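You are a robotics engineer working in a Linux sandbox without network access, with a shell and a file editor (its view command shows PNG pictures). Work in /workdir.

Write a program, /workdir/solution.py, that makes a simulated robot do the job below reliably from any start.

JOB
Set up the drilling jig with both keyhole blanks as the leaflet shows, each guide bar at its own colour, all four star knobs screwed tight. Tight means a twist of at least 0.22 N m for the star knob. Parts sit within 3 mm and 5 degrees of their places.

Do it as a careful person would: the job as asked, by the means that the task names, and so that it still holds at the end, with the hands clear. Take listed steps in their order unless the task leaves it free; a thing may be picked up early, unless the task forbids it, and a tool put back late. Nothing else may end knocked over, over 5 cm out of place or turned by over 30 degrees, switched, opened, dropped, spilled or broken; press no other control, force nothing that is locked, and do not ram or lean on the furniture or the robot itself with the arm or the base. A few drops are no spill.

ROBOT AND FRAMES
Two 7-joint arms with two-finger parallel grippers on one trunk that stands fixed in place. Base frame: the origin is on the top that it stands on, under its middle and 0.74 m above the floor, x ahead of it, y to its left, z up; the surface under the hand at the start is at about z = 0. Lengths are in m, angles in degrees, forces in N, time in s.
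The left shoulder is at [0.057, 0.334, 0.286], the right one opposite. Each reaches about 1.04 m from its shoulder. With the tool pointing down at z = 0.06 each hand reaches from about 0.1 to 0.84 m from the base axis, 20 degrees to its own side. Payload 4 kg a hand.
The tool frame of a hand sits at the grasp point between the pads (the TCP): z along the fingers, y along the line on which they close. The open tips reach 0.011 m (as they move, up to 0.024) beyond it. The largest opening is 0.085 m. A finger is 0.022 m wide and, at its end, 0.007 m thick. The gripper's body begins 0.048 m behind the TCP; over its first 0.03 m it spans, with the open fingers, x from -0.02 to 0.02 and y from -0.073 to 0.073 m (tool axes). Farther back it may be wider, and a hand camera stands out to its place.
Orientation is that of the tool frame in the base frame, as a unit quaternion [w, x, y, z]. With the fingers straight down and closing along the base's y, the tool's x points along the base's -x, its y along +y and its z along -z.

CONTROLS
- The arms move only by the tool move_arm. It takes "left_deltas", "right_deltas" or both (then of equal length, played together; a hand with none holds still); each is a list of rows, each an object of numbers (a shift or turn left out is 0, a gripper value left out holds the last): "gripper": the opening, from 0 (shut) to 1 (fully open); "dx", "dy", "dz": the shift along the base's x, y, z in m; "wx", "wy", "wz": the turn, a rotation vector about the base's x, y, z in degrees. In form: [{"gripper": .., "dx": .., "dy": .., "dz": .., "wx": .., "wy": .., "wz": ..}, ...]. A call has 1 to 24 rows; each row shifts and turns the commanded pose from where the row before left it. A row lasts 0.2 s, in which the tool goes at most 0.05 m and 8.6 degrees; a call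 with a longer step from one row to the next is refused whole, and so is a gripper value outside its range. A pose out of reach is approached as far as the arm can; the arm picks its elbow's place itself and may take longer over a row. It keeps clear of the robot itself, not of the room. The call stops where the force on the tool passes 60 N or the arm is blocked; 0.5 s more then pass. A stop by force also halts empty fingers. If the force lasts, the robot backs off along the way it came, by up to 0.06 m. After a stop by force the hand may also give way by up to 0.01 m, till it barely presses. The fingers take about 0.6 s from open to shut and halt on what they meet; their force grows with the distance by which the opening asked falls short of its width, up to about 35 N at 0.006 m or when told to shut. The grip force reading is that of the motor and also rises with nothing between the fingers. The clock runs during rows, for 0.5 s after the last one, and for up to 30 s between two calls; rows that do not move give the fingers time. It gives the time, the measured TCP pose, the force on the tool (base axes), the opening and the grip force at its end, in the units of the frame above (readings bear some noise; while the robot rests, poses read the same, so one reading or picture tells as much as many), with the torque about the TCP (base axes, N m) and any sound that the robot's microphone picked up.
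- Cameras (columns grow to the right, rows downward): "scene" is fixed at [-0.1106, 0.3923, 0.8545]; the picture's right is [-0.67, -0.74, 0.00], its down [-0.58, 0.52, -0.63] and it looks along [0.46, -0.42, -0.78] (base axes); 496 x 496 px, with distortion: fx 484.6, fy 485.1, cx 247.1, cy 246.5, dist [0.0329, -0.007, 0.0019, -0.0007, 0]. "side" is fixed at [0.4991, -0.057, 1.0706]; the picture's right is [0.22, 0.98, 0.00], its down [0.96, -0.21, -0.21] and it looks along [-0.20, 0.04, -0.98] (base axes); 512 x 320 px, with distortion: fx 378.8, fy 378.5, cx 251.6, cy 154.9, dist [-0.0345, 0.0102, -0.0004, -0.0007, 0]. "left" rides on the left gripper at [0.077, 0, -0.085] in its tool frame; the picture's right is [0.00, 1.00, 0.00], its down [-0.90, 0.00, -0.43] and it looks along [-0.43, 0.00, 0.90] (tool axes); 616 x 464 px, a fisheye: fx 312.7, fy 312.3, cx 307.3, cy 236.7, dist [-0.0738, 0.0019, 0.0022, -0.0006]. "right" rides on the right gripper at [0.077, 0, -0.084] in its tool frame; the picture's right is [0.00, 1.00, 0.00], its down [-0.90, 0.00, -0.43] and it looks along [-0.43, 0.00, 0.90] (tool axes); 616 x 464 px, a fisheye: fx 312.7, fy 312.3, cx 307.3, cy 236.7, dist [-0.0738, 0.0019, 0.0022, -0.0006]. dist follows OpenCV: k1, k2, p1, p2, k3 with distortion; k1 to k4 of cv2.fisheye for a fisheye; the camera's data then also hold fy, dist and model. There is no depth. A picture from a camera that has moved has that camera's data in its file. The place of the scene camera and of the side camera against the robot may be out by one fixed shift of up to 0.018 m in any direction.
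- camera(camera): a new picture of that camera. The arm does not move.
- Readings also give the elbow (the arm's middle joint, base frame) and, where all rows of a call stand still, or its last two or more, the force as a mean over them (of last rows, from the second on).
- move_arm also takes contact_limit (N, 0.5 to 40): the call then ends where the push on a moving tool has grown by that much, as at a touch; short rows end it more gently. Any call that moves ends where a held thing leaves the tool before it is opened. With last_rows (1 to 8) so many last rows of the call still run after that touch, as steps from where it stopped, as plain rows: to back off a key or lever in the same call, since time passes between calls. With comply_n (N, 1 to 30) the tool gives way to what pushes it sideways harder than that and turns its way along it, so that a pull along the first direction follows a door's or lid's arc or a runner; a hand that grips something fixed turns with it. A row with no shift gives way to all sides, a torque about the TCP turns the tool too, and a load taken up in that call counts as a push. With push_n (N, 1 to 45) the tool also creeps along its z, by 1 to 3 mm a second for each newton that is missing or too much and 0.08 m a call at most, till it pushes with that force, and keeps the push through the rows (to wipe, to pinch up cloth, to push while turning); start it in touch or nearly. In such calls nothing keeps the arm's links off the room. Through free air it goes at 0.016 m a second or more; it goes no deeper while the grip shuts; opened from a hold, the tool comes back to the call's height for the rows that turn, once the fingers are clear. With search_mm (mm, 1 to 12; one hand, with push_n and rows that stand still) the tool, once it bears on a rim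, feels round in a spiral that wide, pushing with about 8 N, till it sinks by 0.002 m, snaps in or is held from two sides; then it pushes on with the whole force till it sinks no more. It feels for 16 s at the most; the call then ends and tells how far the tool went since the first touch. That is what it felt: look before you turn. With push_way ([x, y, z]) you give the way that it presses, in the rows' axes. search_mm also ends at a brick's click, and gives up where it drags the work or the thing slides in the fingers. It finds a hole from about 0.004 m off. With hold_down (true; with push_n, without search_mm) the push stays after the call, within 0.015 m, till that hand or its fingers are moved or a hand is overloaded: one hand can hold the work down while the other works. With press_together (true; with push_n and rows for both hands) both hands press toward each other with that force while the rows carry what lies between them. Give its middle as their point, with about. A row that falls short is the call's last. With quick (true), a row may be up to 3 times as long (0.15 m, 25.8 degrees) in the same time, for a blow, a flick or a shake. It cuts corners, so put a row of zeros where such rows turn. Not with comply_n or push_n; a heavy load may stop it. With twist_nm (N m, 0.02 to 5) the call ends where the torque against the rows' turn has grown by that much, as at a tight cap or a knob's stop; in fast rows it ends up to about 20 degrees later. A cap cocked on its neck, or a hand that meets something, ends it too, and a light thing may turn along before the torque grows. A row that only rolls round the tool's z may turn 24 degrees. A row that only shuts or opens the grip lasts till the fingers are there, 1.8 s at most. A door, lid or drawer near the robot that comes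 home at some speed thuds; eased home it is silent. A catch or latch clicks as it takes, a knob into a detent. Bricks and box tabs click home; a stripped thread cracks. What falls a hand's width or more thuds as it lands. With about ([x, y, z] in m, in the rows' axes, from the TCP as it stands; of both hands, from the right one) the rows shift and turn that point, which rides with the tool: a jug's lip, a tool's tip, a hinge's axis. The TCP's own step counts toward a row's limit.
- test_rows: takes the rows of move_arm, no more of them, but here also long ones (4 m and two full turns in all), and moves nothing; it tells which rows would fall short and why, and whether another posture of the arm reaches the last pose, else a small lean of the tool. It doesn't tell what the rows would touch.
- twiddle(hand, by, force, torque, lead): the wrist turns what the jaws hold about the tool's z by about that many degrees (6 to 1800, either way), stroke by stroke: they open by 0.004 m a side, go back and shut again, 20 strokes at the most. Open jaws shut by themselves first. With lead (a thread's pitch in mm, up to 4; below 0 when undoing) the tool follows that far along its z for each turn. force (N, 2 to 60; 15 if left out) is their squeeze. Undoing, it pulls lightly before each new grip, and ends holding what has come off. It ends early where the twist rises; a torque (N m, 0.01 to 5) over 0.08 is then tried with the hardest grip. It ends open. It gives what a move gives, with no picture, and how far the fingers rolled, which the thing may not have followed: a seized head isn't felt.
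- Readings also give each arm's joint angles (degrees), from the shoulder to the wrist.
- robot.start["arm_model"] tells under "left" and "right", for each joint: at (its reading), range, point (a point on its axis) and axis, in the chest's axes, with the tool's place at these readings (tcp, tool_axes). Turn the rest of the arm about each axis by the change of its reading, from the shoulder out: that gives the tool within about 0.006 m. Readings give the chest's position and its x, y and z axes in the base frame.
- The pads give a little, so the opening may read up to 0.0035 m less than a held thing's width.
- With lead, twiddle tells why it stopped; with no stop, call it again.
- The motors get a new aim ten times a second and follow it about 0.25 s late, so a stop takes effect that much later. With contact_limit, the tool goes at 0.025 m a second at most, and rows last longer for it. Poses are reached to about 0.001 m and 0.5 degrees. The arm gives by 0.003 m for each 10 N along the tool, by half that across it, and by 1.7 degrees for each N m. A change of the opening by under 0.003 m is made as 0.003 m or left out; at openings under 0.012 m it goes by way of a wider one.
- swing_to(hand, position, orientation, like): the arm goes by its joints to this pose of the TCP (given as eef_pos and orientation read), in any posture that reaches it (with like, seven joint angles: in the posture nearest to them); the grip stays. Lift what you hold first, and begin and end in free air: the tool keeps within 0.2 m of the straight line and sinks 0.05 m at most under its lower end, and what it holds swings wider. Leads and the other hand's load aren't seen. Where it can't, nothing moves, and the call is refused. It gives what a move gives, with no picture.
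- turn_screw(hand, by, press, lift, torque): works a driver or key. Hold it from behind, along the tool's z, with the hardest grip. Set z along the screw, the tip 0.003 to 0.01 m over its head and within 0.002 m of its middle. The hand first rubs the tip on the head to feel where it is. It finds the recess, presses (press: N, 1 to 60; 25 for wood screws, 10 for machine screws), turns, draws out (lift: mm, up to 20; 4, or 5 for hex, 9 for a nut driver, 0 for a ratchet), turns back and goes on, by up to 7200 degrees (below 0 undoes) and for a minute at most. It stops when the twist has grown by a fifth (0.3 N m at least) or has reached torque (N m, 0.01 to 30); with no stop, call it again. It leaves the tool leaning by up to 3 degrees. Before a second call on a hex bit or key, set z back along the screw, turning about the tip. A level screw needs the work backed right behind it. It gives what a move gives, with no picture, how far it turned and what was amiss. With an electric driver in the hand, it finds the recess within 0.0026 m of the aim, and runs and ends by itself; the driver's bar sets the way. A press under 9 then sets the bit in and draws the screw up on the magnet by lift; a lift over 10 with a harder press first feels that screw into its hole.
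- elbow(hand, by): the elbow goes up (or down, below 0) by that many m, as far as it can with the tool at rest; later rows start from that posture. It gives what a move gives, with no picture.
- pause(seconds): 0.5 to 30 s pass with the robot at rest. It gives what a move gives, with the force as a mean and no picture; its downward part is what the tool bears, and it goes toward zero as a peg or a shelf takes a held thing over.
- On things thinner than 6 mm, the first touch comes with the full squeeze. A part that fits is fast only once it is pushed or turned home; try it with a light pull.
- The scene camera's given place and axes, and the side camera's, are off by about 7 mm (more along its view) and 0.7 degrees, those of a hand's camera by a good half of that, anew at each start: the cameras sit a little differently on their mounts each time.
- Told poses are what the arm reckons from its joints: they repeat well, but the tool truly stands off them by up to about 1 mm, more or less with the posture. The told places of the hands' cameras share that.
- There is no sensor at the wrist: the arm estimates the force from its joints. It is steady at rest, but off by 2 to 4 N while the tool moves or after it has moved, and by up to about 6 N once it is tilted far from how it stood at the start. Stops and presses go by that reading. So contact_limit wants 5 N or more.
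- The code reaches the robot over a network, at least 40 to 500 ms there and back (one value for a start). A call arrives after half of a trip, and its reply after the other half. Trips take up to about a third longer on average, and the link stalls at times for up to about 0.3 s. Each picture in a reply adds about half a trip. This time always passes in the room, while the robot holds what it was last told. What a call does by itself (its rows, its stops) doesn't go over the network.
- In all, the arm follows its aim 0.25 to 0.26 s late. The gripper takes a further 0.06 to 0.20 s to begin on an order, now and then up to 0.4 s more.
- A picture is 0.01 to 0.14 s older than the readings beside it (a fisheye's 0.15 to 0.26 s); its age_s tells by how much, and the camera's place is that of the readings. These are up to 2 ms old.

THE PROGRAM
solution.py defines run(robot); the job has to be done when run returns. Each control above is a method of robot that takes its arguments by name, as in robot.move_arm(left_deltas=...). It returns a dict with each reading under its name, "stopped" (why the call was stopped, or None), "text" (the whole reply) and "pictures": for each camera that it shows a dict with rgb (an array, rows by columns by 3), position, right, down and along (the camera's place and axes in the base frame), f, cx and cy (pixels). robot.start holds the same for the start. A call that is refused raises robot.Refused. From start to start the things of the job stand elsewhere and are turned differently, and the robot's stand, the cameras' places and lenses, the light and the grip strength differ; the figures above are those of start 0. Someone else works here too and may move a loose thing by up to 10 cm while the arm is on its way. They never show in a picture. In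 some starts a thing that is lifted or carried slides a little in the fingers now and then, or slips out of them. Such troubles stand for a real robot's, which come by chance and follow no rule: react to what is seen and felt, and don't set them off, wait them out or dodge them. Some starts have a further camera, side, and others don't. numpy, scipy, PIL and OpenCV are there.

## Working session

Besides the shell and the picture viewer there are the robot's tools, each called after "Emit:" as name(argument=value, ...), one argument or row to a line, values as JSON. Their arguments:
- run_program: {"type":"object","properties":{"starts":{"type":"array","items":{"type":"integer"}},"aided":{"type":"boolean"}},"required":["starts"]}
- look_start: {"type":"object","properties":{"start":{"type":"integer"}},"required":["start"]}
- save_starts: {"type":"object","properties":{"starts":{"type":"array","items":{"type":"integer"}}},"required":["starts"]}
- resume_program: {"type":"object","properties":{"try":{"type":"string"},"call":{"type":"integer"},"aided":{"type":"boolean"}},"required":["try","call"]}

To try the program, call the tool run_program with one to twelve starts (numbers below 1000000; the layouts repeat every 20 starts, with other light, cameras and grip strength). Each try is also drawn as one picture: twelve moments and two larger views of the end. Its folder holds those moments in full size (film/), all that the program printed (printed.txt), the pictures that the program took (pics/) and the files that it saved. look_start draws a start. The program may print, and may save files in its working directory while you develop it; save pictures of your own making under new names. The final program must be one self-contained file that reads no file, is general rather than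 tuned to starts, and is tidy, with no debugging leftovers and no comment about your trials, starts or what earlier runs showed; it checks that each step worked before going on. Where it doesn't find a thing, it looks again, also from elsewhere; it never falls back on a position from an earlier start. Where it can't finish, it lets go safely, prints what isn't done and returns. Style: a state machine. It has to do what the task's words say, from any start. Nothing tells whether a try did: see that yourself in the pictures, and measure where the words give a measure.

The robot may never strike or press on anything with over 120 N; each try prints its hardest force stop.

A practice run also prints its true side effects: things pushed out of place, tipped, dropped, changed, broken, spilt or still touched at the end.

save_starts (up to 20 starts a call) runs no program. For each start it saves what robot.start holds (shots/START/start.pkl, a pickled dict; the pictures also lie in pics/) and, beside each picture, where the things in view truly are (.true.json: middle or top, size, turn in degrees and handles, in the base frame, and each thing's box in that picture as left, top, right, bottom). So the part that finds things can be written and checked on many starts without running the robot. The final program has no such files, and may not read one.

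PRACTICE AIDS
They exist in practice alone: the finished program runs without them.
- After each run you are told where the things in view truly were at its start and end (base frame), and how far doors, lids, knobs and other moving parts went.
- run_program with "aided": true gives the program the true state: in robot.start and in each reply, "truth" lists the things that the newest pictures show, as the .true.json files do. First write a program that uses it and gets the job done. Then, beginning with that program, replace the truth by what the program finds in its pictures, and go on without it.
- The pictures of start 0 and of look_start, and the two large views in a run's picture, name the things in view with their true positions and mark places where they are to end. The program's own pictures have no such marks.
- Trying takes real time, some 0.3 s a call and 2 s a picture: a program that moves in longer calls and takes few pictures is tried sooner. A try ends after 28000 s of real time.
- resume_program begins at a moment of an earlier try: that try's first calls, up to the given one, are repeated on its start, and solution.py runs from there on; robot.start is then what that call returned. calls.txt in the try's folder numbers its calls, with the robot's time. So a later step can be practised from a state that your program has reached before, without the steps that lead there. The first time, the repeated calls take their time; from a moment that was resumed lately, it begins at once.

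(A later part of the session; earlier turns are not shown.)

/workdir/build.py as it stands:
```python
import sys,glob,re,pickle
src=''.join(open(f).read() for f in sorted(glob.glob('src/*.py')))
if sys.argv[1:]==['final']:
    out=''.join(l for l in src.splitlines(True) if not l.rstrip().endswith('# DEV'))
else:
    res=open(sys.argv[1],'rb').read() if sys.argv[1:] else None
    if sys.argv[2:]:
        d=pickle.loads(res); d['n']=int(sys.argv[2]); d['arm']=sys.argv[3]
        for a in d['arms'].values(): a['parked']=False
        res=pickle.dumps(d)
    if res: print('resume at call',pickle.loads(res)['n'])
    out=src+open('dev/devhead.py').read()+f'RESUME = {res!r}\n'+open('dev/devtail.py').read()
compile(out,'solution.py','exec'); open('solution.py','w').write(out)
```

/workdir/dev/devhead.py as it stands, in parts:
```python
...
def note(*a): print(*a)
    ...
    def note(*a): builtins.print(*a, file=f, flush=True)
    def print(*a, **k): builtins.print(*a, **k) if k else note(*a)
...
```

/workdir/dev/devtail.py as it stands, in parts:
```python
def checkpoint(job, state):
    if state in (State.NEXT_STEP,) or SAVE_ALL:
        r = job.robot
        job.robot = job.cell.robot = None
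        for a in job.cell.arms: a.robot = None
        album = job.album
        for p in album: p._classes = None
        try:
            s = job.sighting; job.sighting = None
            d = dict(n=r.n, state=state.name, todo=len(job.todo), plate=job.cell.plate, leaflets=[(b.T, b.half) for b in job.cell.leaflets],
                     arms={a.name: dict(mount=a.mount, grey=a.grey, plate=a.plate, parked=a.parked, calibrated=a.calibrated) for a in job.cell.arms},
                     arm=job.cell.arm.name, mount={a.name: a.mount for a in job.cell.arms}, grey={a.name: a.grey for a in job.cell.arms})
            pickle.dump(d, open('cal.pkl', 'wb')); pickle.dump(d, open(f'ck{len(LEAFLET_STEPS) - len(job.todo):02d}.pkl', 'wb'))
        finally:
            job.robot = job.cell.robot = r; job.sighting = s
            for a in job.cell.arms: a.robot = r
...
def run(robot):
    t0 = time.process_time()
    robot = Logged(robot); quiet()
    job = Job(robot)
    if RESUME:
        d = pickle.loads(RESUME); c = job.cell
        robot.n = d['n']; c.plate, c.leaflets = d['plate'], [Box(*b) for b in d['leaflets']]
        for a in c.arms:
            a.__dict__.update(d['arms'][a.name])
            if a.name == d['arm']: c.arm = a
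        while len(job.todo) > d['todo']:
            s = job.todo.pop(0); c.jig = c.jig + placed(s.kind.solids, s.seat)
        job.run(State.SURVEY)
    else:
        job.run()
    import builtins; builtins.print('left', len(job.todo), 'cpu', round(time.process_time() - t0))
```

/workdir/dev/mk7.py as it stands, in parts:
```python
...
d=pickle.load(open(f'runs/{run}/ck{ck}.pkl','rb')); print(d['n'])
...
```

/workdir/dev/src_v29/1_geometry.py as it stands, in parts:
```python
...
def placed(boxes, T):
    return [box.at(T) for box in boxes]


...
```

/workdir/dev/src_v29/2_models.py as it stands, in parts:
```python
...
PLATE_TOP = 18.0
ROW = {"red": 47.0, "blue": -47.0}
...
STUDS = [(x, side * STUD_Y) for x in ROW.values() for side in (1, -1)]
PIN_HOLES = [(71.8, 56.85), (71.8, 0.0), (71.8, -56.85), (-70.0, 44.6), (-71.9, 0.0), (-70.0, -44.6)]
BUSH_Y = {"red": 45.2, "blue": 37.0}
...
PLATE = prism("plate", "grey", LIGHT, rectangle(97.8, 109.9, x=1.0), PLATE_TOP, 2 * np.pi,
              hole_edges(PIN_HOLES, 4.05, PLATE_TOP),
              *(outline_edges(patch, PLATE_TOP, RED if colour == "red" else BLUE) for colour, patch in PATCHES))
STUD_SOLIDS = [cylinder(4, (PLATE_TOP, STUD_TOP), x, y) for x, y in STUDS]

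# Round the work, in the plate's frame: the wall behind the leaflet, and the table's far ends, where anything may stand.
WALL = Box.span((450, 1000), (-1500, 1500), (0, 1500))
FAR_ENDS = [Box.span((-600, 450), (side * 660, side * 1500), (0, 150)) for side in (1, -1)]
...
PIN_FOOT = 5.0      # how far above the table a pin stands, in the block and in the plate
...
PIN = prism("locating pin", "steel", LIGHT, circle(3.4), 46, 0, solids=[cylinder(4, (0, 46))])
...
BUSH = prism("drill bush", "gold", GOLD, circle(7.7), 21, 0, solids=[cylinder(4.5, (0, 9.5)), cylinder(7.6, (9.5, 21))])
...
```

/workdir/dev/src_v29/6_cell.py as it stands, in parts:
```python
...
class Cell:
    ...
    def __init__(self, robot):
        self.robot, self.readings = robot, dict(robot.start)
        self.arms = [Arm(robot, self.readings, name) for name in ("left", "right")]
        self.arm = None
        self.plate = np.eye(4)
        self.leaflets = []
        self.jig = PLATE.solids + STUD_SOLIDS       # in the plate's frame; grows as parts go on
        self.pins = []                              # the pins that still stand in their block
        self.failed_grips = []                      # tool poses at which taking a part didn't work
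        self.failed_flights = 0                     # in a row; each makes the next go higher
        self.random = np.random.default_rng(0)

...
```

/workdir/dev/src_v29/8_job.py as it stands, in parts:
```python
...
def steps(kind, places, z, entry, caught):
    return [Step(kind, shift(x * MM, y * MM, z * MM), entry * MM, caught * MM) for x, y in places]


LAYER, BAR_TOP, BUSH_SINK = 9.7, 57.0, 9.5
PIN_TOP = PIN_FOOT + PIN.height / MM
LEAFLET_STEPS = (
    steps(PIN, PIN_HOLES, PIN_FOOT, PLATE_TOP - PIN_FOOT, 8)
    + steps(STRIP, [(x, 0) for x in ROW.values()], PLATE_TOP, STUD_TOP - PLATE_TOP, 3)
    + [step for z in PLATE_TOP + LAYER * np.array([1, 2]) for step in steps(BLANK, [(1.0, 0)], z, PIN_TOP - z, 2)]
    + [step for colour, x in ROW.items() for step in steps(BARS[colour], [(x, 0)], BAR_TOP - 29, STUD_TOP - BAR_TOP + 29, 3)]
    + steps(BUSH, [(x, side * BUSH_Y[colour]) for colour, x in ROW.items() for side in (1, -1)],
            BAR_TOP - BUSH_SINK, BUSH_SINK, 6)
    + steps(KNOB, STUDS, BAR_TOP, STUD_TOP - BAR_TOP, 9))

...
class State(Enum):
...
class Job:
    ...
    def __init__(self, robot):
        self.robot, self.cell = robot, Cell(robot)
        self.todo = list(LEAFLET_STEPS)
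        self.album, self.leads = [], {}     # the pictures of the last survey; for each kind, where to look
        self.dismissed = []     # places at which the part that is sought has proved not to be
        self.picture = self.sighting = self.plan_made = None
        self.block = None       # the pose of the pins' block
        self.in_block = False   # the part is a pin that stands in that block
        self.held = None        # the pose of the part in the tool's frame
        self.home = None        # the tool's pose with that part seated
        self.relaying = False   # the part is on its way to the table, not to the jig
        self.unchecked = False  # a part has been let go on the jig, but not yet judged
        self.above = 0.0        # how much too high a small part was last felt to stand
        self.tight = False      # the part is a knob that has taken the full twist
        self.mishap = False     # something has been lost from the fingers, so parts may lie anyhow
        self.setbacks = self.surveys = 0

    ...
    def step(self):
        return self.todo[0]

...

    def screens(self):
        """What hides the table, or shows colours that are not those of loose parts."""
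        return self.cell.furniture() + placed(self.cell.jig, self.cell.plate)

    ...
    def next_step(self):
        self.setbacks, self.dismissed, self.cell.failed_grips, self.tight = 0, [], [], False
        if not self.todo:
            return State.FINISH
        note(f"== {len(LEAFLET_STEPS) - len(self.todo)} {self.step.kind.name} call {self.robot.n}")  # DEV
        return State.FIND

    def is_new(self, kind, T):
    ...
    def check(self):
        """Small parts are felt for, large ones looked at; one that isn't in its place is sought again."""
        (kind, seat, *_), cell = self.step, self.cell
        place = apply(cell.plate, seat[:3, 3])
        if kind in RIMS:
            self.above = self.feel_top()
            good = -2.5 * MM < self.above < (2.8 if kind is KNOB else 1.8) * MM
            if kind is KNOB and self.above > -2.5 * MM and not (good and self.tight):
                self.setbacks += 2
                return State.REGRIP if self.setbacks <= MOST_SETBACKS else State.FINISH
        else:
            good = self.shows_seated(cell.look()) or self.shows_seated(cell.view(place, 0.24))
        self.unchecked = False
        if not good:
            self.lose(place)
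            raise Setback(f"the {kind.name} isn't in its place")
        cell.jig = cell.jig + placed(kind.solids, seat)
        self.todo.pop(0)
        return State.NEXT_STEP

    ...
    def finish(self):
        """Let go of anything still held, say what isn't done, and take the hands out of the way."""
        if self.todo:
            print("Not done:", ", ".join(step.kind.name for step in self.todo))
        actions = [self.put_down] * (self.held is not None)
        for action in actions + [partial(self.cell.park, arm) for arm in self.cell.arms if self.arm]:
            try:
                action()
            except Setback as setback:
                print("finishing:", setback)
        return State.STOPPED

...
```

```bash
cd /workdir; python3 - <<'E'
import sys; sys.path.insert(0,'dev'); from sub import sub
sub('8','''LAYER, BAR_TOP, BUSH_SINK''','''def twice(row):
    """Putting in one small part can unseat another, so all but the last come up again, to be checked."""
    return row + row[:-1]


LAYER, BAR_TOP, BUSH_SINK''')
sub('8','''    steps(PIN, PIN_HOLES, PIN_FOOT, PLATE_TOP - PIN_FOOT, 8)
''','''    twice(steps(PIN, PIN_HOLES, PIN_FOOT, PLATE_TOP - PIN_FOOT, 8))
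''')
sub('8','''    + steps(BUSH, [(x, side * BUSH_Y[colour]) for colour, x in ROW.items() for side in (1, -1)],
            BAR_TOP - BUSH_SINK, BUSH_SINK, 6)
''','''    + twice(steps(BUSH, [(x, side * BUSH_Y[colour]) for colour, x in ROW.items() for side in (1, -1)],
                  BAR_TOP - BUSH_SINK, BUSH_SINK, 6))
''')
sub('8','''        self.todo = list(LEAFLET_STEPS)
''','''        self.todo, self.done = list(LEAFLET_STEPS), []
''')
sub('8','''    def screens(self):''','''    def book(self, done):
        """Note the steps that are done: their parts now belong to the jig."""
        self.done = done
        self.cell.jig = BARE_JIG + [box for step in done for box in placed(step.kind.solids, step.seat)]

    def screens(self):''')
sub('8','''        note(f"== {len(LEAFLET_STEPS) - len(self.todo)} {self.step.kind.name} call {self.robot.n}")  # DEV
        return State.FIND
''','''        note(f"== {len(self.done)} {self.step.kind.name} call {self.robot.n}")  # DEV
        self.unchecked = any(step is self.step for step in self.done)
        self.book([step for step in self.done if step is not self.step])
        return State.CHECK if self.unchecked else State.FIND
''')
sub('8','''        cell.jig = cell.jig + placed(kind.solids, seat)
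        self.todo.pop(0)
''','''        self.book(self.done + [self.todo.pop(0)])
''')
sub('8','''        if self.todo:
            print("Not done:", ", ".join(step.kind.name for step in self.todo))
''','''        undone = {id(step): step.kind.name for step in self.todo if all(step is not other for other in self.done)}
        if undone:
            print("Not done:", ", ".join(undone.values()))
''')
sub('6','''        self.jig = PLATE.solids + STUD_SOLIDS       # in''','''        self.jig = BARE_JIG                         # in''')
sub('2','''for x, y in STUDS]

''','''for x, y in STUDS]
BARE_JIG = PLATE.solids + STUD_SOLIDS

''')
s=open('dev/devhead.py').read()
s+='''def skip_to(job, left):
    while len(job.done) < 20 - left or (job.todo and any(job.step is o for o in job.done) and len(job.done) not in (6, 16)):
        s = job.todo.pop(0); job.book([o for o in job.done if o is not s] + [s])
'''
open('dev/devhead.py','w').write(s)
import re
for f in ('dev/devtail.py','dev/mk6.py','dev/mk7.py'):
    s=open(f).read()
    s,n=re.subn(r"( +)while len\(job.todo\) > d\['todo'\]:\n.*\n",r"\1skip_to(job, d['todo'])\n",s); print(f,n)
    s=s.replace("todo=len(job.todo)","todo=20 - len(job.done)").replace("pickle.dump(d, open(f'ck{len(LEAFLET_STEPS) - len(job.todo):02d}.pkl', 'wb'))","f = f'ck{len(job.done):02d}.pkl'; os.path.exists(f) or pickle.dump(d, open(f, 'wb'))").replace("builtins.print('left', len(job.todo)","builtins.print('left', 20 - len(job.done)")
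    open(f,'w').write(s)
E
cat dev/devtail.py | tail -15; python3 build.py runs/029_start87/ck05.pkl; grep -n "^2[0-9][0-9] " runs/029_start87/log.txt | sed -n 1,12p | cut -c1-200
```

```text
dev/devtail.py 1
dev/mk6.py 1
dev/mk7.py 1
def run(robot):
    t0 = time.process_time()
    robot = Logged(robot); quiet()
    job = Job(robot)
    if RESUME:
        d = pickle.loads(RESUME); c = job.cell
        robot.n = d['n']; c.plate, c.leaflets = d['plate'], [Box(*b) for b in d['leaflets']]
        for a in c.arms:
            a.__dict__.update(d['arms'][a.name])
            if a.name == d['arm']: c.arm = a
        skip_to(job, d['todo'])
        job.run(State.SURVEY)
    else:
        job.run()
    import builtins; builtins.print('left', 20 - len(job.done), 'cpu', round(time.process_time() - t0))
resume at call 210
170:200 t=376.7 swing_to {'hand': 'right', 'position': [0.242, -0.11, 0.142], 'orientation': [-0.0, 0.965, 0.261, 0.0], 'like': [50.388, 12.176, 0.0, 129.156, 0.001, 38.667, -20.159]} -> [241.6 -110.8
171:201 t=378.1 move_arm {'right_deltas': '3rows dx=0.4 dy=0.5 dz=-57.3 wx=0.1 wy=0.1 wz=0.3 g=None'} -> [242.0 -109.6 84.8] F [0.9, 1.0, 0.3] M [-0.34, 0.23, 0.01] open 0.008 q [49.2, 21.1, -1.3, 133
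172:203 camera right
173:204 t=381.0 move_arm {'right_deltas': '1rows dx=0.2 dy=-0.4 dz=-7.7 wx=0.1 wy=0.0 wz=-0.0 g=None'} -> [242.5 -110.5 77.3] F [-0.3, 0.5, 1.1] M [-0.19, 0.02, 0.05] open 0.008 q [49.1, 22.4, -1.3, 1
174:205 t=383.4 move_arm {'right_deltas': '6rows dx=0.0 dy=0.0 dz=-23.1 wx=0.0 wy=0.0 wz=0.0 g=None', 'contact_limit': 8} -> [242.5 -110.3 57.4] F [-0.8, 1.9, 0.1] M [-0.44, 0.01, 0.1] open 0.008 q [4
175:206 t=384.6 move_arm {'right_deltas': '1rows dx=0.0 dy=0.0 dz=0.0 wx=0.0 wy=0.0 wz=0.0 g=0.15294117647058825'} -> [242.5 -110.2 57.4] F [-0.7, 2.0, -0.1] M [-0.43, 0.02, 0.1] open 0.0131 q [48.4, 
176:207 t=386.2 move_arm {'right_deltas': '4rows dx=0.0 dy=0.0 dz=35.0 wx=0.0 wy=0.0 wz=0.0 g=None'} -> [242.5 -110.1 92.9] F [0.1, 1.3, -0.6] M [-0.29, 0.14, -0.13] open 0.0136 q [47.9, 19.7, -2.3, 1
177:208 t=387.8 move_arm {'right_deltas': '1rows dx=-0.7 dy=-0.2 dz=-0.9 wx=-0.3 wy=-0.1 wz=0.0 g=0.0'} -> [241.7 -110.4 91.6] F [-0.8, -0.3, 0.0] M [-0.08, -0.07, 0.01] open 0.0 q [48.8, 19.9, -1.8, 
178:209 t=390.0 move_arm {'right_deltas': '6rows dx=0.0 dy=0.0 dz=-20.8 wx=0.0 wy=0.0 wz=0.0 g=None', 'contact_limit': 6} -> [242.3 -109.2 74.7] F [0.3, -0.1, 1.6] M [-0.14, 0.14, -0.04] open 0.0 q [4
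179:210 t=391.4 move_arm {'right_deltas': '3rows dx=0.0 dy=0.0 dz=25.0 wx=0.0 wy=0.0 wz=0.0 g=None'} -> [241.8 -110.7 100.0] F [0.6, 0.8, -2.6] M [-0.18, 0.18, -0.09] open 0.0 q [48.5, 18.5, -2.0, 132
180:211 t=392.7 move_arm {'right_deltas': '1rows dx=0.0 dy=0.0 dz=15.7 wx=0.0 wy=0.0 wz=0.0 g=None'} -> [241.2 -109.9 115.6] F [-0.4, 2.0, -2.1] M [-0.33, -0.03, -0.16] open 0.0 q [48.5, 16.1, -2.2, 1
181:212 t=394.7 swing_to {'hand': 'right', 'position': [0.427, -0.05, 0.131], 'orientation': [-0.023, 0.97, 0.218, 0.102], 'like': [39.27, 26.098, 0.0, 110.95, 5.516, 31.414, -18.361]} -> [428.1 -49.7
```

Emit:
resume_program(
  try="runs/029_start87",
  call=210,
)

```text
start 87: the program did not end by itself; ended at 3519 s after 1190 calls; force stops 0; side effects: none; picture: runs/030_start87/film.png
truly, at the start (base frame, m): locating pin middle [0.462, 0.011, 0.028], turned -90.0 degrees; locating pin middle [0.462, -0.025, 0.028], turned -90.0 degrees; locating pin middle [0.462, -0.061, 0.028], turned -90.0 degrees; locating pin middle [0.498, 0.011, 0.028], turned -90.0 degrees; locating pin middle [0.498, -0.025, 0.028], turned -90.0 degrees; locating pin middle [0.498, -0.061, 0.028], turned -90.0 degrees; backing strip middle [0.071, -0.231, 0.005], turned -179.0 degrees; keyhole blank middle [0.3, 0.083, 0.023], turned -90.0 degrees; blue guide bar middle [0.333, -0.345, 0.014], turned -91.0 degrees; drill bush middle [0.409, 0.054, 0.011], turned -124.0 degrees; drill bush middle [0.379, -0.462, 0.011], turned -28.0 degrees; backing strip middle [0.238, -0.384, 0.005], turned -72.0 degrees; keyhole blank middle [0.3, 0.207, 0.023], turned 90.0 degrees; red guide bar middle [0.391, -0.331, 0.014], turned -90.0 degrees; drill bush middle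 [0.514, -0.252, 0.008], turned -1.0 degrees; drill bush middle [0.177, -0.089, 0.011], turned 72.0 degrees
truly, at the end (base frame, m): locating pin middle [0.243, -0.11, 0.028], turned -74.0 degrees; locating pin middle [0.386, -0.11, 0.028], turned -90.0 degrees; locating pin middle [0.386, -0.053, 0.028], turned -90.0 degrees; locating pin middle [0.244, -0.155, 0.028], turned -138.0 degrees; locating pin middle [0.386, -0.167, 0.028], turned -76.0 degrees; locating pin middle [0.244, -0.065, 0.028], turned -60.0 degrees; backing strip middle [0.267, -0.111, 0.023], turned 90.0 degrees; keyhole blank middle [0.315, -0.11, 0.033], turned -89.0 degrees; blue guide bar middle [0.267, -0.11, 0.043], turned -90.0 degrees; drill bush middle [0.361, -0.065, 0.058], turned -131.0 degrees; drill bush middle [0.361, -0.155, 0.058], turned 31.0 degrees; backing strip middle [0.362, -0.11, 0.023], turned -90.0 degrees; keyhole blank middle [0.315, -0.11, 0.042], turned -90.0 degrees; red guide bar middle [0.361, -0.11, 0.043], turned -90.0 degrees; drill bush middle [0.328, -0.324, 0.008], turned -120.0 degrees; drill bush middle [0.162, 0.055, 0.011], turned -68.0 degrees
```

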